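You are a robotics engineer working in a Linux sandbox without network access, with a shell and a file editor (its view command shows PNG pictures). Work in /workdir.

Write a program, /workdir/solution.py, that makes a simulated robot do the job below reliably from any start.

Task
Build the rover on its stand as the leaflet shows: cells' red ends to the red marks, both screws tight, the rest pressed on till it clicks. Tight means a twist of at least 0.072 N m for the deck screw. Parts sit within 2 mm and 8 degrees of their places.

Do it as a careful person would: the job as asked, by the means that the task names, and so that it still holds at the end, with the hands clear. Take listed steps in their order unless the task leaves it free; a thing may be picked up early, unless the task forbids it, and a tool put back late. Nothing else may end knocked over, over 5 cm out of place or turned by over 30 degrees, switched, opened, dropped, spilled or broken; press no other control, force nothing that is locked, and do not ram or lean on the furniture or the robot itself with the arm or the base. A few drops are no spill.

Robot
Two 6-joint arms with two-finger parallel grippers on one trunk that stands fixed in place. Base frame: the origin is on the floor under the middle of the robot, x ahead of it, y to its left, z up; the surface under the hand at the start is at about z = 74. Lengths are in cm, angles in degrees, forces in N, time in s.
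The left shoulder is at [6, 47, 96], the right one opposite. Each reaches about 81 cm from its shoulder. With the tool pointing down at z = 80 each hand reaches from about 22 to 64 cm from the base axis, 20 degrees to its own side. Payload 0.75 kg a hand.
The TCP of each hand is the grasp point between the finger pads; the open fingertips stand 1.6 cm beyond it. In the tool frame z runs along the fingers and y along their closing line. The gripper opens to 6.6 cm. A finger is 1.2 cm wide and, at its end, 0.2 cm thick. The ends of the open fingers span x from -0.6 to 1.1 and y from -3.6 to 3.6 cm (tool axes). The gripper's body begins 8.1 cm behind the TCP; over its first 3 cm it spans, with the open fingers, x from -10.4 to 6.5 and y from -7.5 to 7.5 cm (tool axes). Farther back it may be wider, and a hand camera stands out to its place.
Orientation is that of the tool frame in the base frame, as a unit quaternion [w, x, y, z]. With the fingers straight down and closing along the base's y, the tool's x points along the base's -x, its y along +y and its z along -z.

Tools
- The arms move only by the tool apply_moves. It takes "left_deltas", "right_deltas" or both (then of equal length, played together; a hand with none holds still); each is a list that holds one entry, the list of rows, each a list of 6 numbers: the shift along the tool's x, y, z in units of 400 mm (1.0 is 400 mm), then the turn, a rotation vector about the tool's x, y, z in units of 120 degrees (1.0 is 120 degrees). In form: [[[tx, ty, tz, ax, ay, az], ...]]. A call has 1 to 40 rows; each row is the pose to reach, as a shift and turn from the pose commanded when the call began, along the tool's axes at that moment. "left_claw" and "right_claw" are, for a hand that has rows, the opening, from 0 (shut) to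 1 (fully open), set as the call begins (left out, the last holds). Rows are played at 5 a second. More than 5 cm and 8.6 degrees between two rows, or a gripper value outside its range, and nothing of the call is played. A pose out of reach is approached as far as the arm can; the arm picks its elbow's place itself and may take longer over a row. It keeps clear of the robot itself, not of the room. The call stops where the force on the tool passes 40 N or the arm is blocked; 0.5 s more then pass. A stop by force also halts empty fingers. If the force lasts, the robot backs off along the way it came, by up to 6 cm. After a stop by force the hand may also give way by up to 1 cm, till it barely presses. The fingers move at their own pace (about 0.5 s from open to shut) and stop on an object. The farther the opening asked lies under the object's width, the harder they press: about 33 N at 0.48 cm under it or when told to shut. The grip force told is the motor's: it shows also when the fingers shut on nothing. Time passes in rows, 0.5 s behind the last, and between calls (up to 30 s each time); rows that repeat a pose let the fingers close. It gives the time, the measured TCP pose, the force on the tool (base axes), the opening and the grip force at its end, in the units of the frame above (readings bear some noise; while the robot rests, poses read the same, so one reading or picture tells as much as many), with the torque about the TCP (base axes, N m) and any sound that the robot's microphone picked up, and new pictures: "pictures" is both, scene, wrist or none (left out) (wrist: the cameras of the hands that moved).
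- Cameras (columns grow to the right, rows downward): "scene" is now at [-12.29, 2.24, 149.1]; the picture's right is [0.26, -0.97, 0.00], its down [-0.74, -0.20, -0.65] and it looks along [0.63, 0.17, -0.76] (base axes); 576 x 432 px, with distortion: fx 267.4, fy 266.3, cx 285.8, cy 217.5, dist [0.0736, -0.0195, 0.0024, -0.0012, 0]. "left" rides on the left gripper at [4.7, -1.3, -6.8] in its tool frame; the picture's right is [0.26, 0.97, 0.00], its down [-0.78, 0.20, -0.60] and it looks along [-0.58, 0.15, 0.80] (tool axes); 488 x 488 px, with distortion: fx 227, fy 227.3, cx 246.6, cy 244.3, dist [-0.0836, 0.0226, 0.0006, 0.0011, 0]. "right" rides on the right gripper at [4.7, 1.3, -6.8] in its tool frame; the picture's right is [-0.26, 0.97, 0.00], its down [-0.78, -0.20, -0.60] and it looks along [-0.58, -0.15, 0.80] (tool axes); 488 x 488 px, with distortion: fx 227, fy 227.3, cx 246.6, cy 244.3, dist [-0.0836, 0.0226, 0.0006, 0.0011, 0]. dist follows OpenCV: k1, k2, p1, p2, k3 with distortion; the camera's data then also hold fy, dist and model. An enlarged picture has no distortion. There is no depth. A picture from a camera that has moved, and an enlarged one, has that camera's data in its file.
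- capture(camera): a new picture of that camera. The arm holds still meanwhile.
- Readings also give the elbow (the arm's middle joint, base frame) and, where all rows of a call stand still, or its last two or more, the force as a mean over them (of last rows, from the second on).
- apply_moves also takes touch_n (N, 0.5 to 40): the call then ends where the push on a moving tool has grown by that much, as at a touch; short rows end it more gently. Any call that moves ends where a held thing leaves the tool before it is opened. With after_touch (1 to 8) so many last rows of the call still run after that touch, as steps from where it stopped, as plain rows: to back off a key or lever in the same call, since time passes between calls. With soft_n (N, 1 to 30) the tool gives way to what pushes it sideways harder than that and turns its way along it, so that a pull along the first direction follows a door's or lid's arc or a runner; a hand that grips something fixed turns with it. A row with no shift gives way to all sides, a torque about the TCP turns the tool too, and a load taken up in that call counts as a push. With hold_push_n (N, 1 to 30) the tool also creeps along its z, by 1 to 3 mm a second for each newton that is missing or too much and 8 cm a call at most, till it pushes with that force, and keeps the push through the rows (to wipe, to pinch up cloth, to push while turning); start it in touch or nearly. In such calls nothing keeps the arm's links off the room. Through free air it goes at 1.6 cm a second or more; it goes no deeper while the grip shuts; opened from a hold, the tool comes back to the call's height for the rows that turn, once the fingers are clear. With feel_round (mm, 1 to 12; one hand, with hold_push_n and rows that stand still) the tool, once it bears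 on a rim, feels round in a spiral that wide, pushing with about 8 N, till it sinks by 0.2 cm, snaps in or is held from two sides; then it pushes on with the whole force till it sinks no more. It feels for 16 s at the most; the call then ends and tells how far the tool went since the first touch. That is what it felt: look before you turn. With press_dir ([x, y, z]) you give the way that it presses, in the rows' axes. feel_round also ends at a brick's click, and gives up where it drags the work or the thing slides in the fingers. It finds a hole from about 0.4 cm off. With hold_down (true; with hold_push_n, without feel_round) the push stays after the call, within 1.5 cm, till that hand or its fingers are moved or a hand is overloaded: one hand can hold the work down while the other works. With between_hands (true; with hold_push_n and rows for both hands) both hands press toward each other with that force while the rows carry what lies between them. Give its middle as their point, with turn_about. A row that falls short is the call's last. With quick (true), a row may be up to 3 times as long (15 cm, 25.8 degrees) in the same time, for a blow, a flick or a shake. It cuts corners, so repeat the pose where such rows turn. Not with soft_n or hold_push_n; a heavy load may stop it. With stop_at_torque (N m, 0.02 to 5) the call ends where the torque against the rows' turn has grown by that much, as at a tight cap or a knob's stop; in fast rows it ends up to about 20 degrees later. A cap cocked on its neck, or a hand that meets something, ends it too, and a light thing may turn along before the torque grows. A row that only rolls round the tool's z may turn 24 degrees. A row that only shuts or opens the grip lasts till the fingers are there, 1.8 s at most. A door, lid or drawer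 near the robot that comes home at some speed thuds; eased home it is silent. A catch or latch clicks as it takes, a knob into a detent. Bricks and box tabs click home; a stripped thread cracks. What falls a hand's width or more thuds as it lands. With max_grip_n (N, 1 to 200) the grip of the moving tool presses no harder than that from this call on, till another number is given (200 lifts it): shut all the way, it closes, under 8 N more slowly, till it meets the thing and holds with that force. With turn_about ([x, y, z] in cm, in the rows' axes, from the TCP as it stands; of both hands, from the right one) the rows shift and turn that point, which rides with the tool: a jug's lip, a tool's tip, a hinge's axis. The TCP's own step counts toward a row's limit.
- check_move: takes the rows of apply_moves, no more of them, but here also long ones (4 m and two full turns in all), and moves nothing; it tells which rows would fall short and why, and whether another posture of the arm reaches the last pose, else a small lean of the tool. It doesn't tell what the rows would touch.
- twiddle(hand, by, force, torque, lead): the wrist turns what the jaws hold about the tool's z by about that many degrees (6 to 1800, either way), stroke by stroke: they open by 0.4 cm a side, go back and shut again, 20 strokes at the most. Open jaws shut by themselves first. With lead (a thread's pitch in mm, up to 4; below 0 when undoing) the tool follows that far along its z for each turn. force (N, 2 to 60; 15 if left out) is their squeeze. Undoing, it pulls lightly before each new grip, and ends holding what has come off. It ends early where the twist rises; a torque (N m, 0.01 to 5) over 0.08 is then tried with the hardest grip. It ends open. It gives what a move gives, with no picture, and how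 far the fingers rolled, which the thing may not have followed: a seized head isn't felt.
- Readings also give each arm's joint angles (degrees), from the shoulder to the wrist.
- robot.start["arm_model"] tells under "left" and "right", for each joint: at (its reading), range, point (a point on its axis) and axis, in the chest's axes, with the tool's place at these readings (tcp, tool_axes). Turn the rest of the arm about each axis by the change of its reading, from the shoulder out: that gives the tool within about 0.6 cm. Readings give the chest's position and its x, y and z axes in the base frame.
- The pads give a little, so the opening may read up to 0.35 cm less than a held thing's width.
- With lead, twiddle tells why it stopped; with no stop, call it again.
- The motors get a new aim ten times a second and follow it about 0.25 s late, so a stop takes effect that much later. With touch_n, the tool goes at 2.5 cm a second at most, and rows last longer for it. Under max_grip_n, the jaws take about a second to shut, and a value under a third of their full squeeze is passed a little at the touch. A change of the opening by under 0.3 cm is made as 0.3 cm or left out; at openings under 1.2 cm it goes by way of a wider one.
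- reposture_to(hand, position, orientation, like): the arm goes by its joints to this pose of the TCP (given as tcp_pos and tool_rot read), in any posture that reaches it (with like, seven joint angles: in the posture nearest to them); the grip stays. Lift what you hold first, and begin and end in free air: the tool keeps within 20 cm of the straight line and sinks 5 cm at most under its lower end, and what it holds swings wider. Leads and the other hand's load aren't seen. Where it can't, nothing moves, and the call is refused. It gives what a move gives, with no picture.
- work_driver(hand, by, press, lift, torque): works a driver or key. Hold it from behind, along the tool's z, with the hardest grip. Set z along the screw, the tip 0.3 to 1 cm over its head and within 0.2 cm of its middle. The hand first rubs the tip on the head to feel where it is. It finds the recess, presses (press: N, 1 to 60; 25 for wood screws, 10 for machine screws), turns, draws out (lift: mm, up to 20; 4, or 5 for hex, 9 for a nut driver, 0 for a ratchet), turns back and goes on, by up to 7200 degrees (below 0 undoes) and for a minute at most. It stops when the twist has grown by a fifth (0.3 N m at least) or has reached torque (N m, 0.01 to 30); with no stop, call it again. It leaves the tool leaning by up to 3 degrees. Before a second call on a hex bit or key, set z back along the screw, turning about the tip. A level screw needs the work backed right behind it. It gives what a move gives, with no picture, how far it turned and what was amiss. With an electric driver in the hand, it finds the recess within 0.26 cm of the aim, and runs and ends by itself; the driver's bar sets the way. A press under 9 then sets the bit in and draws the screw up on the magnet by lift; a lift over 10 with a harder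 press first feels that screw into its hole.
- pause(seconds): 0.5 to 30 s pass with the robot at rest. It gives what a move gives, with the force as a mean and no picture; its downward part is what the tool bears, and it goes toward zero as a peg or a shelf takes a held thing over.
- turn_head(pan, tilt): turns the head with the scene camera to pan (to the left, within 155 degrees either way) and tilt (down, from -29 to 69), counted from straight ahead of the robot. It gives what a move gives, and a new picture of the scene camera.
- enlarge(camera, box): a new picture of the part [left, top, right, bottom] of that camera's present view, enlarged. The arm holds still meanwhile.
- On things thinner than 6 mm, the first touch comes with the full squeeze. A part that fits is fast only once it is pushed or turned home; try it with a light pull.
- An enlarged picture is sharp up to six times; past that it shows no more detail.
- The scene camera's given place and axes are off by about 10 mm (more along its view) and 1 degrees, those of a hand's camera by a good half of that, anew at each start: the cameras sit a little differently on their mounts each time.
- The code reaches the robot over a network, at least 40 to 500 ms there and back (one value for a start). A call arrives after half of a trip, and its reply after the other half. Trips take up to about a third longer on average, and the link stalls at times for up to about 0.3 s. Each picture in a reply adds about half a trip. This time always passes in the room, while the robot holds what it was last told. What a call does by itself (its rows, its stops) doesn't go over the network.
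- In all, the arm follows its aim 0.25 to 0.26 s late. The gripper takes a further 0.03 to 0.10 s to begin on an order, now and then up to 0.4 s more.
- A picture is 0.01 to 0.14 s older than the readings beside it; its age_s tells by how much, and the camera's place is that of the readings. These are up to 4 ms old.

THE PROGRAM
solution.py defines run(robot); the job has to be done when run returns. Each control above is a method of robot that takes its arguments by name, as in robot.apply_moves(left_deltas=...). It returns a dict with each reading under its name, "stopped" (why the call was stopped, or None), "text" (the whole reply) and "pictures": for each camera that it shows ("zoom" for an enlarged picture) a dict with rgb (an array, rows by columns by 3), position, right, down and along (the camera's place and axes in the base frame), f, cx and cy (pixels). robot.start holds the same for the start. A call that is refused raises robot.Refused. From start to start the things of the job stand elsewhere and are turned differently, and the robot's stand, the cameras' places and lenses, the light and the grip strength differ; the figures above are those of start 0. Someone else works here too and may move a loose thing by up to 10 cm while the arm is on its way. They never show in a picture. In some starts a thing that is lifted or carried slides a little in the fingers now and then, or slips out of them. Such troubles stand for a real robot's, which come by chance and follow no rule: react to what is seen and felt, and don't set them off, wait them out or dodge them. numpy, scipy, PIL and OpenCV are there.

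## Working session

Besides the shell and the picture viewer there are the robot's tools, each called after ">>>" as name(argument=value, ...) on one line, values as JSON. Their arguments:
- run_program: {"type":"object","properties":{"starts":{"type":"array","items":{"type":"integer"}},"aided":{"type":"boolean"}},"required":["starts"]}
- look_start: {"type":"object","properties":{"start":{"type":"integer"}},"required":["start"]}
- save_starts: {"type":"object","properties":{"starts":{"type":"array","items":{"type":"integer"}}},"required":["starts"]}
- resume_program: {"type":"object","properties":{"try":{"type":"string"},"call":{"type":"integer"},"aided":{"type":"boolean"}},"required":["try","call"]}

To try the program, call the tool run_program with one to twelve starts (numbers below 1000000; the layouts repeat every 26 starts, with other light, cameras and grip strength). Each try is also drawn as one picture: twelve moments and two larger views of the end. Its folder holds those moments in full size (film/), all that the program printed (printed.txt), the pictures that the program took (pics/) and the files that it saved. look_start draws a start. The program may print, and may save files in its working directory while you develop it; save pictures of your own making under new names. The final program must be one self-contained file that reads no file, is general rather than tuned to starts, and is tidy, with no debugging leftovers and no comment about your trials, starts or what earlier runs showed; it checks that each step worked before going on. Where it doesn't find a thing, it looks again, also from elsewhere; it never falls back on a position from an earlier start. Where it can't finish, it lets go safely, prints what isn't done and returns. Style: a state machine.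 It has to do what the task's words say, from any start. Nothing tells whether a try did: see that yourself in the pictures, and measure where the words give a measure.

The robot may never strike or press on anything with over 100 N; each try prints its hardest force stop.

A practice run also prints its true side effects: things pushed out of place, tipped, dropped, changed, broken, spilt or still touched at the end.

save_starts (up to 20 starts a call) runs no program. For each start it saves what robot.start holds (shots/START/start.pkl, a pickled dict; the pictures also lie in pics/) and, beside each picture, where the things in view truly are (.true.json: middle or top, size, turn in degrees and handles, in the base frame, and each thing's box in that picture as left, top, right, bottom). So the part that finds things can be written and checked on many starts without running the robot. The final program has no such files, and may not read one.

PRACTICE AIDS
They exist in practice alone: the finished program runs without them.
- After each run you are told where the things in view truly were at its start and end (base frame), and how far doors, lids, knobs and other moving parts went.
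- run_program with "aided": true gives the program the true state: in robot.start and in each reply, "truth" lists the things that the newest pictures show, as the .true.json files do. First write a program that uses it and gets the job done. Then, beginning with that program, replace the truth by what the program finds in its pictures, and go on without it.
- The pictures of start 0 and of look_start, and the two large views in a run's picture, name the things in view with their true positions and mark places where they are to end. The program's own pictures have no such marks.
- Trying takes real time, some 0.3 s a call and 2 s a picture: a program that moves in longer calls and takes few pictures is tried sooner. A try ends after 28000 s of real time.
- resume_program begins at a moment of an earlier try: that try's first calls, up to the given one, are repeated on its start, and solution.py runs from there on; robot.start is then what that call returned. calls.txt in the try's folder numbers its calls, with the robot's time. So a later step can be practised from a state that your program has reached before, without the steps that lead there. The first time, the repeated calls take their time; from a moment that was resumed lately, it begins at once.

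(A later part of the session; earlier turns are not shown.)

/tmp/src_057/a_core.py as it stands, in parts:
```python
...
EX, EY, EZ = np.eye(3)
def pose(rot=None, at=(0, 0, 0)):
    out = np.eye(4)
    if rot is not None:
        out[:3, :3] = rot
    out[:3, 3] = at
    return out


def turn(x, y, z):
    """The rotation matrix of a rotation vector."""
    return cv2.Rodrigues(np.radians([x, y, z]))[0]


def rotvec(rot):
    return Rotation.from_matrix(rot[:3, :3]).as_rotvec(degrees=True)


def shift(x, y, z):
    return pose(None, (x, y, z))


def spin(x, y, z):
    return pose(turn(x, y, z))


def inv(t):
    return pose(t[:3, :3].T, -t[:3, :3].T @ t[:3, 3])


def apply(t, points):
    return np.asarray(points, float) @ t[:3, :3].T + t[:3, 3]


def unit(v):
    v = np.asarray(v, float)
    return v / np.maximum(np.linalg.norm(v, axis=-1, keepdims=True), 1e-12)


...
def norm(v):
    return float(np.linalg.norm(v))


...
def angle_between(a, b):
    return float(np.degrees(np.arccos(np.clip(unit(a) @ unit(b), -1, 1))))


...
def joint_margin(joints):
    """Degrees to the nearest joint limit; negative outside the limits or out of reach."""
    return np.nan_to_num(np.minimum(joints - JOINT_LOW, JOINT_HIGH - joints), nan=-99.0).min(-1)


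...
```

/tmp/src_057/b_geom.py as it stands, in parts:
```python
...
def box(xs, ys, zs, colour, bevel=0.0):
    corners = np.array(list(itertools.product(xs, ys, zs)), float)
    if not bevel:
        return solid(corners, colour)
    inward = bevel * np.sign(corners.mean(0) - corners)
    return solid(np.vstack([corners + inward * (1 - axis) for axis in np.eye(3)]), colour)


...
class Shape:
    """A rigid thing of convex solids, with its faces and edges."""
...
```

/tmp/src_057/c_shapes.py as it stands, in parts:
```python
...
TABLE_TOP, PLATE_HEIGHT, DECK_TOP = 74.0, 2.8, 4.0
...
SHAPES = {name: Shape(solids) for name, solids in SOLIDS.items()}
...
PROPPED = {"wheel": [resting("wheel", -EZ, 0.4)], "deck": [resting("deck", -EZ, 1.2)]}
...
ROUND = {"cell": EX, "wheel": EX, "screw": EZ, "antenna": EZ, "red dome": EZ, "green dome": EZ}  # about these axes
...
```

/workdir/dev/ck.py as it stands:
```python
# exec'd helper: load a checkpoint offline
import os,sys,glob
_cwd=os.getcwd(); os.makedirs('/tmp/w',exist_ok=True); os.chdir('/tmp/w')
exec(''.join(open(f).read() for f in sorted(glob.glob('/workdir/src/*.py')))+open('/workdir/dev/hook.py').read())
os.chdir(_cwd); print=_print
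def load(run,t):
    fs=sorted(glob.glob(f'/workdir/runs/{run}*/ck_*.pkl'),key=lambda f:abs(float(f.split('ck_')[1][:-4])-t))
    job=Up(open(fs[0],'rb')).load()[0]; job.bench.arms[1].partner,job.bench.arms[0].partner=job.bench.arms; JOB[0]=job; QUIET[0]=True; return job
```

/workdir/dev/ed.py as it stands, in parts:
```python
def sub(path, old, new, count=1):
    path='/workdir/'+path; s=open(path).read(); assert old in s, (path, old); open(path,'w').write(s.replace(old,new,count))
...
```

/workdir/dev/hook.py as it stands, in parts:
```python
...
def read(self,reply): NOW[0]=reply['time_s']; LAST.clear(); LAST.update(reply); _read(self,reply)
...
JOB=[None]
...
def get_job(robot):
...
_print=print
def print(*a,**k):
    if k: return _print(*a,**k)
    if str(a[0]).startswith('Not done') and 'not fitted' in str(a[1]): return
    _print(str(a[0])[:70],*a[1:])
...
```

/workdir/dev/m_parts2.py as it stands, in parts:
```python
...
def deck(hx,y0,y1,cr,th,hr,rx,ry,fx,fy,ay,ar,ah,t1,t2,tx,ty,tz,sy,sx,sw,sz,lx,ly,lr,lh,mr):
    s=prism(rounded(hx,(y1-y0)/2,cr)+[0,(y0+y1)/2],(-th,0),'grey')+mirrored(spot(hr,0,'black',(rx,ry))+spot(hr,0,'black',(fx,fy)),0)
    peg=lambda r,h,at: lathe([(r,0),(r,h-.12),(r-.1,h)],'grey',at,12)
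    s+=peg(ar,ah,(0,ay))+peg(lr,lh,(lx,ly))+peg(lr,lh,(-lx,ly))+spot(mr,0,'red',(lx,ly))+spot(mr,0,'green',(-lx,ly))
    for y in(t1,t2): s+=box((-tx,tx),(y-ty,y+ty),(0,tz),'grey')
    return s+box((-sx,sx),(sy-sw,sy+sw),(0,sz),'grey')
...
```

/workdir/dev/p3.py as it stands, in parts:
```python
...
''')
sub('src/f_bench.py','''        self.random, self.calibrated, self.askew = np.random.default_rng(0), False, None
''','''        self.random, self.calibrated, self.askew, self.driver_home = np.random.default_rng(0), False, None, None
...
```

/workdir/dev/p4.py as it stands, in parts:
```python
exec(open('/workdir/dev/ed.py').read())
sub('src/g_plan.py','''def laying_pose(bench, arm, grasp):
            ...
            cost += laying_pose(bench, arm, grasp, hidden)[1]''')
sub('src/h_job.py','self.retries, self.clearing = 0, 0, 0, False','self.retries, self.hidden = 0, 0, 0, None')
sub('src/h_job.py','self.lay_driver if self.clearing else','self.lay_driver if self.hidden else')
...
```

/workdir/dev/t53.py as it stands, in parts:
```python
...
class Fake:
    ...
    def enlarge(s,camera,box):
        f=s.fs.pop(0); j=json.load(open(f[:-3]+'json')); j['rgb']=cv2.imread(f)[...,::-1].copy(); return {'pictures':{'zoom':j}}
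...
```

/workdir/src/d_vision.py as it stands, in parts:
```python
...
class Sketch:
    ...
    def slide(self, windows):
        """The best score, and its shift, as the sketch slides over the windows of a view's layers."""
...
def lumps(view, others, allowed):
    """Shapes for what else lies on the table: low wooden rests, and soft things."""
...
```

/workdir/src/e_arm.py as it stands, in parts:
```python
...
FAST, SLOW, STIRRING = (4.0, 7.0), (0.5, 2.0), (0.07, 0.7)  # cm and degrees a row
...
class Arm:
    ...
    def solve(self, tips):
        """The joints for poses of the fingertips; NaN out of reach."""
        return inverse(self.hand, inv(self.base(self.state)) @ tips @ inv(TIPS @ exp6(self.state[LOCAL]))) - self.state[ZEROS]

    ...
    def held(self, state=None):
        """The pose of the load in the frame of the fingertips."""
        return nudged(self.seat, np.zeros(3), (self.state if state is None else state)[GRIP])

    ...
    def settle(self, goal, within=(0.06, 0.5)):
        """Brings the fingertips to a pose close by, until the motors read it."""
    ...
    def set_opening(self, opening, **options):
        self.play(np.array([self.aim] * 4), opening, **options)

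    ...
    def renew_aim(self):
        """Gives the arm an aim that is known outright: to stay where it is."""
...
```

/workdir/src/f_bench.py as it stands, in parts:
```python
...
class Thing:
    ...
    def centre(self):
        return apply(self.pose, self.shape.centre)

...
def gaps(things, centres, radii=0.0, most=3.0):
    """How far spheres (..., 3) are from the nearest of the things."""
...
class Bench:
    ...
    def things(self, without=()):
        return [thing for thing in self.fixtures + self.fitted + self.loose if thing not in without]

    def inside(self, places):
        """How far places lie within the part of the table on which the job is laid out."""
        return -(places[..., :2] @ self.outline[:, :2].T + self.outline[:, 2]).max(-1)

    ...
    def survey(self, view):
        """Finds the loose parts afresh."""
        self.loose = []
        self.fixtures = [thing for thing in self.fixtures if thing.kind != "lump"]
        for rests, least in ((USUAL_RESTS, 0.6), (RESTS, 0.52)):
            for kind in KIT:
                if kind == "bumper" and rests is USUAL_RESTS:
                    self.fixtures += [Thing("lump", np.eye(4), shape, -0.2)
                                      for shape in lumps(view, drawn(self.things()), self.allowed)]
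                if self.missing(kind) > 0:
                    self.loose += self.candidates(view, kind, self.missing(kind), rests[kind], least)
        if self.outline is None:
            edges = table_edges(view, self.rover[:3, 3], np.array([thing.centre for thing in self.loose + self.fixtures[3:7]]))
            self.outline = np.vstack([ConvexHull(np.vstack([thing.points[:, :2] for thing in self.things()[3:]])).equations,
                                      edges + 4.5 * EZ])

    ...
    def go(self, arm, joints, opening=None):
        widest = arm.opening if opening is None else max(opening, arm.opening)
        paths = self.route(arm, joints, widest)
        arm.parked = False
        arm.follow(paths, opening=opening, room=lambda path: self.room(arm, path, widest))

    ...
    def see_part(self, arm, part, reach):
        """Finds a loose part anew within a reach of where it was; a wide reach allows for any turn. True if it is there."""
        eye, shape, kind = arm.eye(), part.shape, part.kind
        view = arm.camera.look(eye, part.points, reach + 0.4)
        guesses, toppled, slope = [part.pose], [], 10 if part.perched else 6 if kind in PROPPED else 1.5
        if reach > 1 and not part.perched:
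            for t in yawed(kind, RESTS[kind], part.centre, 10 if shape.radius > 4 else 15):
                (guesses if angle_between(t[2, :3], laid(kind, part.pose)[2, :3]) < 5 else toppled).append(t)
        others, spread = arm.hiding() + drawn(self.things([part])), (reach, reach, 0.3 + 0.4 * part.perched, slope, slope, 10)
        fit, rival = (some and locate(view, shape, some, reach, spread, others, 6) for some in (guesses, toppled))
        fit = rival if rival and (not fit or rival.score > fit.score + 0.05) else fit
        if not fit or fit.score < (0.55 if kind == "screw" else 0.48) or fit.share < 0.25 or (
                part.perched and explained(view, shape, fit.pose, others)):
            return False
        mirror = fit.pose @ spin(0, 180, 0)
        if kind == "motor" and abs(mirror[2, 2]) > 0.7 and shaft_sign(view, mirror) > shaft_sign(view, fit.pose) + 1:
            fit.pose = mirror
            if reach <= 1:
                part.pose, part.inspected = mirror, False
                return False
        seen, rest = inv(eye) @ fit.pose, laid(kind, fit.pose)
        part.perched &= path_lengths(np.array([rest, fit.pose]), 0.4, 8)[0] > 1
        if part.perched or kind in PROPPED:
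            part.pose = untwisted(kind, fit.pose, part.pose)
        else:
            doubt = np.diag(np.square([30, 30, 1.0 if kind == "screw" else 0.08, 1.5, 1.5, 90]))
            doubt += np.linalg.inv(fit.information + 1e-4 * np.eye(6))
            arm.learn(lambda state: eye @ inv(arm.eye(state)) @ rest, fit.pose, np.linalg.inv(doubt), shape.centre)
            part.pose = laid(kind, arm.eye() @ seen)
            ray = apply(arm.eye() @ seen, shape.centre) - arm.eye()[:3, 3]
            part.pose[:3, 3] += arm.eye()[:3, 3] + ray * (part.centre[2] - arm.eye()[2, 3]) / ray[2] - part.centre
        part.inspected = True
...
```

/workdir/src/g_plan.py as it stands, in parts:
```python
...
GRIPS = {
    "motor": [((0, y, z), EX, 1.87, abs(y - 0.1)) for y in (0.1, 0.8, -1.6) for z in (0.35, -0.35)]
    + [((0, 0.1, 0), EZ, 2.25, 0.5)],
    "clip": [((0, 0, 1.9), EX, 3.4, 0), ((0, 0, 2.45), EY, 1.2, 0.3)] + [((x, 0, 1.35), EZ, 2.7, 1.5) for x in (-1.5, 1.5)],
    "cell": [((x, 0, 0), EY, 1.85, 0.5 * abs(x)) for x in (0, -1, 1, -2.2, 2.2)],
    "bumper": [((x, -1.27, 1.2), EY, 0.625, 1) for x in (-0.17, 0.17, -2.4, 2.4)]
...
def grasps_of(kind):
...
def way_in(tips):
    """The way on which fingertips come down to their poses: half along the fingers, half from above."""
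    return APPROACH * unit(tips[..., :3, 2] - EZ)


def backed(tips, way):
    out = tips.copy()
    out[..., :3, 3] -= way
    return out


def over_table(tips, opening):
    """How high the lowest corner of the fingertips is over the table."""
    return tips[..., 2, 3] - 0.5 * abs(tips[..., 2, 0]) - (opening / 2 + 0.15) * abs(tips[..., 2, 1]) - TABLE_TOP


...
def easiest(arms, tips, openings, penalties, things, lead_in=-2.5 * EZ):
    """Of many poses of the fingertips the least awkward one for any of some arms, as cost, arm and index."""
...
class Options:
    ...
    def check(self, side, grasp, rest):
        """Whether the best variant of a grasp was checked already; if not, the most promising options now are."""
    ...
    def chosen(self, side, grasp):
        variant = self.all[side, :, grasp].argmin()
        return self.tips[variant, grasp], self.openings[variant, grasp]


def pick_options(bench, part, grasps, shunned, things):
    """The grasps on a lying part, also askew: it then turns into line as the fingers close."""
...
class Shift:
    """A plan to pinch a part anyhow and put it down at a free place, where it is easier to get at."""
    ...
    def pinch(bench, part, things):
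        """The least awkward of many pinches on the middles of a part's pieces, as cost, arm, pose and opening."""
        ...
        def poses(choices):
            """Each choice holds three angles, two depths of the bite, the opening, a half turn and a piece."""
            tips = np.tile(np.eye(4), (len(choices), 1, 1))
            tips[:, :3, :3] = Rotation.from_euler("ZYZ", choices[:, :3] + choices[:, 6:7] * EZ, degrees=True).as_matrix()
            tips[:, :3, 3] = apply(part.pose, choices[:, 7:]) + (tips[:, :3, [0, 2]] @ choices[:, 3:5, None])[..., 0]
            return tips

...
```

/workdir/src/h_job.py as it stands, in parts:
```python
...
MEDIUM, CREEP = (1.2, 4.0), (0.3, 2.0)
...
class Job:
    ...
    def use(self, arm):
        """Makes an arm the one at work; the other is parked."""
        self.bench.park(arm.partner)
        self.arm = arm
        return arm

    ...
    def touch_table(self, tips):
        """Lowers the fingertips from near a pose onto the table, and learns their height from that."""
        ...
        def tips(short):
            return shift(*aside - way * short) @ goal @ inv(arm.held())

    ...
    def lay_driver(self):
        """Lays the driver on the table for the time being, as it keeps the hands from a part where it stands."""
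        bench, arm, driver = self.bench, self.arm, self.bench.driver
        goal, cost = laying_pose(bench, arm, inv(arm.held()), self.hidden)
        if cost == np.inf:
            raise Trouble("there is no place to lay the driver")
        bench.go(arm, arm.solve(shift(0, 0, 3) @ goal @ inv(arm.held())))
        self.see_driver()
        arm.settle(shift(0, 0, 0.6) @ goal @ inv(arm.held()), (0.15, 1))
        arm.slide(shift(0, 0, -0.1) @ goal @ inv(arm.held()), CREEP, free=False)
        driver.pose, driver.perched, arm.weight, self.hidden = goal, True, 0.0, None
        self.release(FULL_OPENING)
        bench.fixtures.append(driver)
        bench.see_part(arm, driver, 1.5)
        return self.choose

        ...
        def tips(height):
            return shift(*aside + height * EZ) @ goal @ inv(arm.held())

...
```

```bash
cd /workdir; cat dev/e50.py | head -40; cat dev/mk.sh; grep -m3 -n "CK call" runs/061_start50/notes.txt; python3 - <<'E'
exec(open('/workdir/dev/ed.py').read())
sub('src/f_bench.py','''        if self.outline is None:
            edges''','''        for deck in (part for part in self.loose if part.kind == "deck" and part.centre[2] > TABLE_TOP + 1.3):
            rest = Shape(box((-1.9, 1.9), (-5.5, 5.5), (0, 1.2), "wood"))  # the deck hides what it lies on
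            self.fixtures.append(Thing("lump", shift(*deck.centre[:2], TABLE_TOP) @ spin(0, 0, rotvec(deck.pose)[2]), rest, -0.2))
        if self.outline is None:
            edges''')
sub('src/f_bench.py','''        guesses, toppled, slope = [part.pose], [], 10 if part.perched else 6 if kind in PROPPED else 1.5
''','''        propped = kind in PROPPED or (kind == "cell" and gaps(self.lumps(), part.points).min() < 0.2)
        guesses, toppled, slope = [part.pose], [], 10 if part.perched else 6 if propped else 1.5
''')
sub('src/f_bench.py','''        if part.perched or kind in PROPPED:
''','''        if part.perched or propped:
''')
sub('src/f_bench.py','''    def inside(self, places):''','''    def lumps(self):
        return [thing for thing in self.fixtures if thing.kind == "lump"]

    def inside(self, places):''')
sub('src/h_job.py','''        arm.settle(shift(0, 0, 0.6) @ goal @ inv(arm.held()), (0.15, 1))
''','')
E
python3 - <<'E'
exec(open('/workdir/dev/ck.py').read())
job=load('061_start50',138.6); b=job.bench
print([(p.kind,p.centre.round().tolist()) for p in b.loose])
d=[p for p in b.loose if p.kind=='deck'][0]; print(SHAPES['deck'].low,SHAPES['deck'].high,SHAPES['deck'].centre,SHAPES['screw'].bounds, SHAPES['red dome'].bounds,SHAPES['antenna'].bounds)
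E
```

```text
def run(robot):
    import glob
    job = Up(open('/workdir/runs/052_start14/ck_804.1.pkl', 'rb')).load()[0]
    b = job.bench; b.arms[1].partner, b.arms[0].partner = b.arms
    job.robot = b.robot = robot
    for a in b.arms: a.robot = a.camera.robot = robot
    JOB[0] = job; QUIET[0] = True
    job.choose(); plan = job.plan; part = plan.part; arm = b.arms[0]
    for a in b.arms: a.read(robot.start)
    arm.renew_aim()
    arm.carry(part, inv(plan.grasp)); b.loose.remove(part)
    seat = job.todo[0]
    end = backed(plan.goal @ inv(arm.held()), b.rover[:3, :3] @ seat.way * (seat.stroke + 1.5))
    via = arm.solve(shift(0, 0, 5 + UP) @ end)
    paths = [sweep('left', arm.joints, via), sweep('left', via, arm.solve(end))]
    _print('room', b.room(arm, paths[0]).min(), arm.joints)
    arm.follow(paths, PACE)
    r = robot.capture(camera='left')
    _print([ (x['name'], x['centre'], x['yaw']) for x in r['truth'] if x['name'] in ('gear motor', 'battery cell')])
UP, PACE = 1, FAST
#!/bin/bash
# mk.sh [dev files...] -> solution.py
cd /workdir; cat src/*.py $(for f in "$@"; do echo dev/$f.py; done) > solution.py; python3 -c "import ast;ast.parse(open('solution.py').read())" && wc -l solution.py
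54:CK call 89
67:CK call 110
91:CK call 152
[('deck', [49.0, -26.0, 76.0]), ('wheel', [53.0, 9.0, 77.0]), ('wheel', [58.0, -15.0, 76.0]), ('motor', [35.0, 7.0, 75.0]), ('motor', [35.0, -16.0, 75.0]), ('cell', [34.0, 29.0, 75.0]), ('cell', [63.0, -7.0, 75.0]), ('controller', [64.0, 33.0, 75.0]), ('sonar', [56.0, 31.0, 75.0]), ('shield', [55.0, 18.0, 75.0]), ('clip', [35.0, -27.0, 75.0]), ('clip', [66.0, 16.0, 75.0]), ('red dome', [49.0, -18.0, 75.0]), ('green dome', [67.0, -19.0, 75.0]), ('bumper', [49.0, 20.0, 75.0]), ('antenna', [49.0, 30.0, 75.0]), ('screw', [42.0, -14.0, 74.0]), ('screw', [67.0, -6.0, 74.0])]
[-2.9 -7.  -0.8] [2.9 7.6 0.8] [0.  0.3 0. ] [[[-0.45 -0.45  0.  ]
  [ 0.45  0.45  0.42]]

 [[-0.25 -0.25 -1.29]
  [ 0.25  0.25  0.  ]]] [[[-0.65 -0.65  0.  ]
  [ 0.65  0.65  2.  ]]] [[[-0.79 -0.79  0.  ]
  [ 0.79  0.79  2.21]]

 [[-0.29 -0.29  2.21]
  [ 0.29  0.29  6.  ]]]
```

```bash
cd /workdir; cat > dev/e60.py <<'E'

def run(robot):
    job, _ = get_job(robot); b = job.bench; JOB[0] = job; QUIET[0] = True
    def trial(part, bite, forces):
        g = grasps_of(part.kind); o = pick_options(b, part, g, (), b.things())
        tilt = np.degrees(np.arccos(-o.tips[..., 2, 2]))
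        deep = np.einsum('nij,ni->nj', g.poses[:, :3, :3], g.poses[:, :3, 3] - GRIPS[part.kind][0][0])
        axis = abs(g.poses[:, :3, 2] @ ROUND[part.kind])
        bad = (abs(deep[:, 2] - 0.25) > 0.01) | (abs(deep[:, 0]) > 0.01) | (g.widths != GRIPS[part.kind][0][2]) | (axis > 0.2)
        o.all += 50 * bad; o.penalties = o.penalties + 50 * bad; o.costs = o.all.min(1)
        while not o.check(*(k := np.unravel_index(o.costs.argmin(), o.costs.shape)), 0): pass
        arm = job.use(b.arms[k[0]]); tips, opening = o.chosen(*k); w = g.widths[k[1]]
        pick = inv(part.pose) @ tips @ shift(0, 0, bite - 0.25)
        b.go(arm, arm.solve(backed(tips, way_in(tips))), opening)
        for share in (0.35, 0):
            b.see_part(arm, part, 0.8); tips = part.pose @ pick
            arm.slide(backed(tips, share * way_in(tips)), MEDIUM if share else SLOW)
        arm.settle(tips, (0.05, 1)); before = part.centre; out = []
        for f, aim in forces:
            t0 = NOW[0]; arm.set_opening(max(w - aim, 0), max_grip_n=f); out.append((f, aim, arm.opening, arm.squeeze, round(NOW[0] - t0, 1)))
        arm.set_opening(opening); arm.slide(backed(tips, 2 * way_in(tips)), MEDIUM)
        ok = b.see_part(arm, part, 4)
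        _print(part.kind, 'cost', round(o.costs[k], 1), 'bite', bite, 'dz', round((arm.tips() - tips)[2, 3] * 0, 2), out, ok, (part.centre - before).round(1))
        return ok
    for kind, near in (('cell', (34, 29)), ('red dome', (49, -18)), ('screw', (42, -14))):
        part = min((p for p in b.loose if p.kind == kind), key=lambda p: norm(p.centre[:2] - near)); r = GRIPS[kind][0][2] / 2
        for bite, forces in ((0.25, [(1, .35), (2, .35), (6, 9), (200, 9)]), (-0.2 * r, [(2, .35), (2, .35), (6, 9), (200, 9)]),
                             (-0.45 * r, [(2, .35), (2, .35), (6, 9), (200, 9)]), (-0.7 * r, [(2, .35), (2, .35)]), (-0.7 * r, [(6, 9)])):
            try:
                if not trial(part, bite, forces): break
            except Trouble as e:
                _print(kind, bite, e); job.arm.renew_aim(); job.arm.set_opening(3); job.arm.slide(shift(0, 0, 6) @ job.arm.tips())
                if not b.see_part(job.arm, part, 4): break
E
dev/mk.sh hook e60
```

```text
3223 solution.py
```

>>> resume_program(try="061_start50", call=89)

```text
start 50: the program ran to its end; ended at 478 s after 199 calls; force stops 0; side effects: none; picture: runs/063_start50/film.png
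truly, at the start (base frame, cm): gear motor middle [35.2, 5.6, 75.1], turned -147.0 degrees; gear motor middle [34.4, -16.8, 75.1], turned -177.0 degrees; battery cell middle [34.0, 28.2, 74.9], turned -152.0 degrees; battery cell middle [62.0, -8.1, 74.9], turned -81.0 degrees; rover deck middle [47.9, -27.4, 75.8], turned -91.0 degrees; motor clip middle [65.4, 14.7, 74.6], turned 122.0 degrees; motor clip middle [34.1, -28.1, 74.6], turned 43.0 degrees; front bumper middle [49.8, 18.5, 74.8], turned -88.0 degrees; deck screw middle [41.0, -15.3, 74.3], turned -60.0 degrees; rover controller middle [64.1, 31.6, 74.8], turned 27.0 degrees; motor shield middle [55.2, 16.4, 74.9], turned -64.0 degrees; sonar sensor middle [56.5, 29.6, 74.7], turned 170.0 degrees; lamp dome middle [66.3, -20.5, 74.6], turned -7.0 degrees; lamp dome middle [47.9, -18.9, 74.6], turned 103.0 degrees; rover antenna middle [49.6, 29.2, 74.8], turned 87.0 degrees; rover wheel middle [52.3, 7.4, 77.0], turned 163.0 degrees
truly, at the end (base frame, cm): gear motor middle [35.2, 5.6, 75.1], turned -147.0 degrees; gear motor middle [34.4, -16.8, 75.1], turned -177.0 degrees; battery cell middle [34.1, 27.9, 74.9], turned -153.0 degrees; battery cell middle [62.0, -8.1, 74.9], turned -81.0 degrees; rover deck middle [47.9, -27.4, 75.8], turned -91.0 degrees; motor clip middle [65.4, 14.7, 74.6], turned 122.0 degrees; motor clip middle [34.1, -28.1, 74.6], turned 43.0 degrees; front bumper middle [49.8, 18.5, 74.8], turned -88.0 degrees; deck screw middle [41.3, -15.1, 74.3], turned -58.0 degrees; rover controller middle [64.1, 31.6, 74.8], turned 27.0 degrees; motor shield middle [55.2, 16.4, 74.9], turned -64.0 degrees; sonar sensor middle [56.5, 29.6, 74.7], turned 170.0 degrees; lamp dome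 middle [49.5, -18.4, 74.7], turned 13.0 degrees; rover antenna middle [49.6, 29.2, 74.8], turned 87.0 degrees; rover wheel middle [52.3, 7.4, 77.0], turned 163.0 degrees; rover chassis middle [47.7, -6.0, 78.1], turned -90.0 degrees
cell cost 0.1 bite 0.25 dz 0.0 [(1, 0.35, 1.8, 3.0, 2.2), (2, 0.35, 1.8, 3.0, 1.4), (6, 9, 1.77, 5.9, 1.7), (200, 9, 1.7, 32.5, 1.4)] True [-0.   0.3  0. ]
cell cost 0.1 bite -0.18500000000000003 dz 0.0 [(2, 0.35, 1.77, 2.4, 2.2), (2, 0.35, 1.77, 1.9, 1.5), (6, 9, 1.73, 6.4, 1.4), (200, 9, 1.67, 32.8, 1.4)] True [ 0.1 -0.3  0. ]
cell cost 0.1 bite -0.41625 dz 0.0 [(2, 0.35, 1.73, 1.7, 2.3), (2, 0.35, 1.73, 2.2, 1.4), (6, 9, 1.7, 5.4, 1.4), (200, 9, 1.6, 32.3, 1.4)] True [-0.1 -0.   0. ]
cell cost 0.1 bite -0.6475 dz 0.0 [(2, 0.35, 1.39, 0.1, 2.2), (2, 0.35, 1.39, 0.0, 1.5)] True [ 0.1 -0.1  0. ]
cell cost 0.1 bite -0.6475 dz 0.0 [(6, 9, 1.39, 6.8, 2.6)] True [ 0. -0.  0.]
red dome cost 0.1 bite 0.25 dz 0.0 [(1, 0.35, 1.26, 3.3, 2.3), (2, 0.35, 1.26, 3.5, 1.5), (6, 9, 1.26, 3.5, 1.4), (200, 9, 1.19, 33.0, 1.4)] True [0.2 0.2 0. ]
red dome cost 0.1 bite -0.13 dz 0.0 [(2, 0.35, 1.26, 3.4, 2.3), (2, 0.35, 1.26, 4.0, 1.4), (6, 9, 1.26, 3.8, 1.4), (200, 9, 1.16, 33.2, 1.4)] True [0.4 0.2 0. ]
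red dome -0.29250000000000004 the right arm was stopped: stopped in row 4 (right hand): the held thing left the tool; the commanded pose is now the measured one
red dome cost 0.1 bite -0.45499999999999996 dz 0.0 [(2, 0.35, 1.16, 3.0, 2.2), (2, 0.35, 1.12, 2.4, 1.4)] True [-0.2  0.1  0. ]
red dome cost 0.1 bite -0.45499999999999996 dz 0.0 [(6, 9, 0.0, 0.5, 2.6)] True [0.7 0.3 0. ]
screw cost 1.0 bite 0.25 dz 0.0 [(1, 0.35, 0.82, 13.6, 2.2), (2, 0.35, 0.82, 13.3, 1.5), (6, 9, 0.82, 14.3, 1.4), (200, 9, 0.82, 14.0, 1.4)] True [0.1 0.1 0. ]
screw cost 0.9 bite -0.09000000000000001 dz 0.0 [(2, 0.35, 0.75, 11.1, 2.2), (2, 0.35, 0.75, 11.0, 1.4), (6, 9, 0.75, 10.9, 1.5), (200, 9, 0.75, 10.7, 1.4)] True [0.1 0.2 0. ]
screw cost 1.1 bite -0.2025 dz 0.0 [(2, 0.35, 0.71, 15.6, 2.0), (2, 0.35, 0.71, 15.6, 1.4), (6, 9, 0.71, 15.3, 1.4), (200, 9, 0.71, 15.4, 1.4)] True [0. 0. 0.]
screw cost 1.0 bite -0.315 dz 0.0 [(2, 0.35, 0.44, 0.4, 2.2), (2, 0.35, 0.44, 0.1, 1.4)] True [ 0.  -0.1  0. ]
screw cost 1.0 bite -0.315 dz 0.0 [(6, 9, 0.0, 13.6, 2.4)] True [-0. -0.  0.]
```

```bash
cd /workdir; cat > dev/e61.py <<'E'

def run(robot):
    job, _ = get_job(robot); b = job.bench; JOB[0] = job; QUIET[0] = False
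    part = min((p for p in b.loose if p.kind == 'screw'), key=lambda p: norm(p.centre[:2] - (42, -14)))
    b.loose = [p for p in b.loose]
    def trial(tilt, side, yaw, aim, high=0):
        def poses():
            axis = unit(part.pose[:3, 2] * [1, 1, 0]); tip = apply(part.pose, -1.29 * EZ); mid = apply(part.pose, -0.43 * EZ); out = []
            for s, flip in itertools.product((1, -1), (0, 180)):
                y = s * axis; fwd = np.cross(y, EZ)
                z = np.sin(np.radians(tilt)) * fwd - np.cos(np.radians(tilt)) * EZ
                t = pose(turn(0, 0, yaw) @ np.c_[np.cross(y, z), y, z] @ turn(0, 0, flip))
                corner = min((apply(t, x * EX) for x in (-0.5, 0.5)), key=lambda c: c[2])
                t[:3, 3] = np.r_[(mid + side * fwd)[:2], TABLE_TOP + 0.05] - corner
                out.append(t)
            return np.array(out)
        cost, arm, k = easiest(b.arms, poses(), 2.7, 0, b.things([part]))
        if not arm: return _print('infeasible')
        job.use(arm); tips = poses()[k]
        b.go(arm, arm.solve(backed(tips, way_in(tips))), 2.7)
        for share in (0.35, 0):
            b.see_part(arm, part, 0.8); tips = poses()[k]
            arm.slide(backed(tips, share * way_in(tips)), MEDIUM if share else SLOW)
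        arm.settle(tips, (0.1, 1))
        for _ in range(3):
            job.touch_table(tips); b.see_part(arm, part, 0.5); tips = poses()[k]
            off = (tips - arm.tips())[:2, 3] @ unit(tips[:2, 0])
            if abs(off) < 0.1: break
            arm.slide(shift(0, 0, 0.4) @ arm.tips()); arm.settle(shift(0, 0, 0.15) @ tips)
        before = part.pose.copy(); out = []; fwd = unit(tips[:3, 2] * [1, 1, 0]); true = side - (tips - arm.tips())[:3, 3] @ fwd
        try:
            for f, w in ((2, aim), (11, 0)):
                arm.set_opening(w, max_grip_n=f); out.append((arm.opening, arm.squeeze))
                if arm.squeeze < 1.2: break
            else:
                arm.slide(shift(0, 0, 0.8) @ arm.tips()); out.append((arm.opening, arm.squeeze)); arm.slide(shift(0, 0, 0.05) @ tips, free=False)
        except Trouble as e: out.append('left'); arm.renew_aim()
        arm.set_opening(2.7); arm.slide(backed(tips, 2 * way_in(tips)), MEDIUM)
        ok = b.see_part(arm, part, 4); d = apply(part.pose, part.shape.centre) - apply(before, part.shape.centre)
        _print(tilt, 'side', side, round(true, 2), 'yaw', yaw, 'c', round(cost), out, ok, 'out', round(d @ fwd, 1), 'turned', round(angle_between(part.pose[:3, 2], before[:3, 2])))
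        return ok
    for a in ((48, 0, 0, 1.3), (48, 0.2, 0, 1.3), (48, -0.15, 0, 1.3), (48, 0.4, 0, 1.3), (48, 0.1, 10, 1.3), (48, 0.1, -10, 1.3), (48, -0.3, 0, 1.3), (48, 0.1, 25, 1.0), (48, 0.1, -25, 1.0)):
        try:
            if trial(*a) is False: break
        except Trouble as e:
            _print(a, e); job.arm.renew_aim(); job.arm.set_opening(3); job.arm.slide(shift(0, 0, 6) @ job.arm.tips())
            if not b.see_part(job.arm, part, 4): break
E
dev/mk.sh hook e61
```

```text
3237 solution.py
```

>>> resume_program(try="061_start50", call=89)

```text
start 50: the program ran to its end; ended at 435 s after 165 calls; force stops 0; side effects: none; picture: runs/064_start50/film.png
truly, at the start (base frame, cm): gear motor middle [35.2, 5.6, 75.1], turned -147.0 degrees; gear motor middle [34.4, -16.8, 75.1], turned -177.0 degrees; battery cell middle [34.0, 28.2, 74.9], turned -152.0 degrees; battery cell middle [62.0, -8.1, 74.9], turned -81.0 degrees; rover deck middle [47.9, -27.4, 75.8], turned -91.0 degrees; motor clip middle [65.4, 14.7, 74.6], turned 122.0 degrees; motor clip middle [34.1, -28.1, 74.6], turned 43.0 degrees; front bumper middle [49.8, 18.5, 74.8], turned -88.0 degrees; deck screw middle [41.0, -15.3, 74.3], turned -60.0 degrees; rover controller middle [64.1, 31.6, 74.8], turned 27.0 degrees; motor shield middle [55.2, 16.4, 74.9], turned -64.0 degrees; sonar sensor middle [56.5, 29.6, 74.7], turned 170.0 degrees; lamp dome middle [66.3, -20.5, 74.6], turned -7.0 degrees; lamp dome middle [47.9, -18.9, 74.6], turned 103.0 degrees; rover antenna middle [49.6, 29.2, 74.8], turned 87.0 degrees; rover wheel middle [52.3, 7.4, 77.0], turned 163.0 degrees
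truly, at the end (base frame, cm): gear motor middle [35.2, 5.6, 75.1], turned -147.0 degrees; gear motor middle [34.3, -16.8, 75.1], turned -176.0 degrees; battery cell middle [34.0, 28.2, 74.9], turned -152.0 degrees; battery cell middle [62.0, -8.1, 74.9], turned -81.0 degrees; rover deck middle [47.9, -27.4, 75.8], turned -91.0 degrees; motor clip middle [65.4, 14.7, 74.6], turned 122.0 degrees; motor clip middle [34.1, -28.1, 74.6], turned 43.0 degrees; front bumper middle [49.8, 18.5, 74.8], turned -88.0 degrees; deck screw middle [43.9, -15.0, 74.3], turned -77.0 degrees; deck screw middle [66.8, -7.5, 74.3], turned 16.0 degrees; rover controller middle [64.1, 31.6, 74.8], turned 27.0 degrees; motor shield middle [55.2, 16.4, 74.9], turned -64.0 degrees; sonar sensor middle [56.5, 29.6, 74.7], turned 170.0 degrees; lamp dome middle [66.3, -20.5, 74.6], turned -7.0 degrees; lamp dome middle [47.9, -18.9, 74.6], turned 103.0 degrees; rover antenna middle [49.6, 29.2, 74.8], turned 87.0 degrees
48 side 0 0.07 yaw 0 c 11 [(1.67, 2.6), (1.63, 9.1), (1.63, 9.6)] True out 0.1 turned 4
48 side 0.2 0.18 yaw 0 c 10 [(2.38, 1.6), (1.67, 9.9), (1.67, 9.4)] True out 0.1 turned 5
48 side -0.15 -0.09 yaw 0 c 11 [(2.07, 2.7), (0.34, 11.6), (0.34, 11.8)] True out 0.4 turned 1
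infeasible
infeasible
48 side 0.1 0.09 yaw -10 c 11 [(1.5, 2.0), (0.34, 11.2), (0.34, 11.3)] True out 0.6 turned 12
48 side -0.3 -0.23 yaw 0 c 11 [(2.14, 2.4), (0.34, 12.9), (0.31, 12.5)] True out 0.3 turned 10
48 side 0.1 0.11 yaw 25 c 10 [(2.07, 1.3), (1.67, 9.8), (1.67, 9.5)] True out 0.2 turned 5
48 side 0.1 0.13 yaw -25 c 10 [(1.09, 0.0)] True out 0.1 turned 26
```

```bash
cd /workdir; cat > dev/t72.py <<'E'
exec(open('/workdir/dev/ck.py').read())
for r,t in (('061_start50',138.6),('060_start24',150.6),('060_start24',220),('057_start20',679),('057_start20',703)):
    ts=sorted(float(f.split('ck_')[1][:-4]) for f in glob.glob(f'/workdir/runs/{r}/ck_*')); t=min(ts,key=lambda x:abs(x-t))
    job=load(r,t); b=job.bench
    part=max((p for p in b.loose if p.kind=='screw'),key=lambda p:p.centre[0])
    for _ in range(3):
        cost,arm,tips,op=Shift.pinch(b,part,b.things())[:4]
        if cost==np.inf: _print(r,t,'inf'); break
        corner=min((apply(tips,x*EX) for x in (-.5,.5)),key=lambda c:c[2]); fwd=unit(np.cross(tips[:3,1],EZ)); fwd*=np.sign(fwd@tips[:3,2])
        _print(r,t,part.centre.round(1),round(cost,1),'tilt',round(angle_between(tips[:3,2],-EZ)),'axis.y',round(angle_between(part.pose[:3,2]*[1,1,0],tips[:3,1]*[1,1,0])),'roll',tips[2,1].round(2),'op',round(op,1),'low',over_table(tips,op).round(2),
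          'corner beyond head/tip',[round((corner-apply(part.pose,z*EZ))@fwd,2) for z in (.2,-1.29)],'margin',joint_margin(arm.solve(tips)).round(1))
E
python3 dev/t72.py
```

```text
061_start50 138.6 [67.4 -5.8 74.4] 13.6 tilt 45 axis.y 135 roll 0.04 op 1.8 low 0.1 corner beyond head/tip [np.float64(-0.12), np.float64(-1.16)] margin 3.1
061_start50 138.6 [67.4 -5.8 74.4] 14.6 tilt 47 axis.y 135 roll 0.03 op 2.2 low 0.09 corner beyond head/tip [np.float64(0.03), np.float64(-1.01)] margin 3.3
061_start50 138.6 [67.4 -5.8 74.4] 14.4 tilt 46 axis.y 134 roll 0.01 op 3.3 low 0.14 corner beyond head/tip [np.float64(-0.12), np.float64(-1.18)] margin 3.3
060_start24 150.6 [66.7 -8.9 74.9] 7.5 tilt 42 axis.y 90 roll 0.22 op 2.8 low 0.43 corner beyond head/tip [np.float64(-0.3), np.float64(-0.3)] margin 3.3
060_start24 150.6 [66.7 -8.9 74.9] 7.1 tilt 43 axis.y 90 roll 0.17 op 1.5 low 0.82 corner beyond head/tip [np.float64(-0.02), np.float64(-0.02)] margin 3.3
060_start24 150.6 [66.7 -8.9 74.9] 7.4 tilt 43 axis.y 90 roll 0.21 op 2.5 low 0.66 corner beyond head/tip [np.float64(-0.05), np.float64(-0.05)] margin 3.3
060_start24 229.4 [66.8 -8.4 74.4] 10.8 tilt 44 axis.y 129 roll 0.11 op 1.9 low 0.08 corner beyond head/tip [np.float64(-0.12), np.float64(-1.26)] margin 3.3
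060_start24 229.4 [66.8 -8.4 74.4] 10.8 tilt 44 axis.y 129 roll 0.11 op 1.9 low 0.07 corner beyond head/tip [np.float64(-0.11), np.float64(-1.26)] margin 3.2
060_start24 229.4 [66.8 -8.4 74.4] 10.8 tilt 44 axis.y 128 roll 0.1 op 1.9 low 0.08 corner beyond head/tip [np.float64(-0.11), np.float64(-1.26)] margin 3.4
057_start20 679.4 [ 60.4 -10.3  74.4] 4.7 tilt 27 axis.y 81 roll 0.04 op 1.6 low 0.0 corner beyond head/tip [np.float64(0.43), np.float64(-1.02)] margin 5.8
057_start20 679.4 [ 60.4 -10.3  74.4] 5.9 tilt 23 axis.y 102 roll -0.09 op 1.8 low 0.01 corner beyond head/tip [np.float64(-0.16), np.float64(-1.6)] margin 4.7
057_start20 679.4 [ 60.4 -10.3  74.4] 4.5 tilt 24 axis.y 85 roll 0.12 op 1.6 low 0.04 corner beyond head/tip [np.float64(-0.11), np.float64(-1.57)] margin 4.8
057_start20 703.3 [63.5 -6.3 74.4] 13.7 tilt 40 axis.y 77 roll 0.13 op 1.7 low 0.03 corner beyond head/tip [np.float64(-0.01), np.float64(-1.44)] margin 2.5
057_start20 703.3 [63.5 -6.3 74.4] 13.7 tilt 39 axis.y 77 roll 0.11 op 1.7 low 0.05 corner beyond head/tip [np.float64(-0.01), np.float64(-1.44)] margin 2.4
057_start20 703.3 [63.5 -6.3 74.4] 13.7 tilt 40 axis.y 77 roll 0.12 op 1.7 low 0.04 corner beyond head/tip [np.float64(-0.01), np.float64(-1.44)] margin 2.6
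```

```bash
cd /workdir; sed -n 98,111p runs/061_start50/calls.txt; cat > dev/e62.py <<'E'

def run(robot):
    ims = []
    for w in (1.5, 1.2, 0.9, 0.0):
        r = robot.apply_moves(right_deltas=[[[0] * 6] * 4], right_claw=w / 6.6, max_grip_n=6)
        p = robot.enlarge(camera='right', box=[180, 150, 300, 270])['pictures']['zoom']['rgb']
        _print(w, r['right_gripper_width'], r['right_gripper_force']); ims.append(cv2.resize(p, (380, 380)))
    cv2.imwrite('a.png', np.hstack(ims)[..., ::-1])
E
dev/mk.sh hook e62
```

```text
98 167.2 s apply_moves
99 169.0 s apply_moves
100 170.6 s apply_moves
101 172.3 s apply_moves
102 173.9 s apply_moves
103 175.9 s apply_moves
104 177.1 s apply_moves
105 177.2 s enlarge
106 180.0 s apply_moves
107 181.4 s apply_moves
108 182.3 s reposture_to
109 183.3 s apply_moves
110 185.7 s apply_moves
111 188.2 s apply_moves
3198 solution.py
```

>>> resume_program(try="061_start50", call=105)

```text
start 50: the program ran to its end; ended at 184 s after 8 calls; force stops 0; side effects: none; picture: runs/065_start50/film.png
truly, at the start (base frame, cm): gear motor middle [35.2, 5.6, 75.1], turned -147.0 degrees; gear motor middle [34.4, -16.8, 75.1], turned -177.0 degrees; battery cell middle [34.0, 28.2, 74.9], turned -152.0 degrees; battery cell middle [62.0, -8.1, 74.9], turned -81.0 degrees; rover deck middle [47.9, -27.4, 75.8], turned -91.0 degrees; motor clip middle [65.4, 14.7, 74.6], turned 122.0 degrees; motor clip middle [34.1, -28.1, 74.6], turned 43.0 degrees; front bumper middle [49.8, 18.5, 74.8], turned -88.0 degrees; deck screw middle [41.0, -15.3, 74.3], turned -60.0 degrees; rover controller middle [64.1, 31.6, 74.8], turned 27.0 degrees; motor shield middle [55.2, 16.4, 74.9], turned -64.0 degrees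; sonar sensor middle [56.5, 29.6, 74.7], turned 170.0 degrees; lamp dome middle [66.3, -20.5, 74.6], turned -7.0 degrees; lamp dome middle [47.9, -18.9, 74.6], turned 103.0 degrees; rover antenna middle [49.6, 29.2, 74.8], turned 87.0 degrees; rover wheel middle [52.3, 7.4, 77.0], turned 163.0 degrees
truly, at the end (base frame, cm): gear motor middle [35.2, 5.6, 75.1], turned -147.0 degrees; gear motor middle [34.4, -16.8, 75.1], turned -177.0 degrees; battery cell middle [34.0, 28.2, 74.9], turned -152.0 degrees; battery cell middle [62.0, -8.1, 74.9], turned -81.0 degrees; rover deck middle [47.9, -27.4, 75.8], turned -91.0 degrees; motor clip middle [65.4, 14.7, 74.6], turned 122.0 degrees; motor clip middle [34.1, -28.1, 74.6], turned 43.0 degrees; front bumper middle [49.8, 18.5, 74.8], turned -88.0 degrees; deck screw middle [69.0, -3.4, 74.3], turned 81.0 degrees; rover controller middle [64.1, 31.6, 74.8], turned 27.0 degrees; motor shield middle [55.2, 16.4, 74.9], turned -64.0 degrees; sonar sensor middle [56.5, 29.6, 74.7], turned 170.0 degrees; rover antenna middle [49.6, 29.2, 74.8], turned 87.0 degrees; rover wheel middle [52.3, 7.4, 77.0], turned 163.0 degrees; rover wheel middle [56.6, -16.8, 77.0], turned -170.0 degrees; wheel holder middle [56.5, -17.1, 74.5], turned -80.0 degrees
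1.5 1.56 0.0
1.2 1.26 0.1
0.9 0.95 0.3
0.0 0.0 21.0
```

```bash
cd /workdir; cp $(ls -d runs/* | tail -1)/a.png v/a.png
```

```text
(no output)
```

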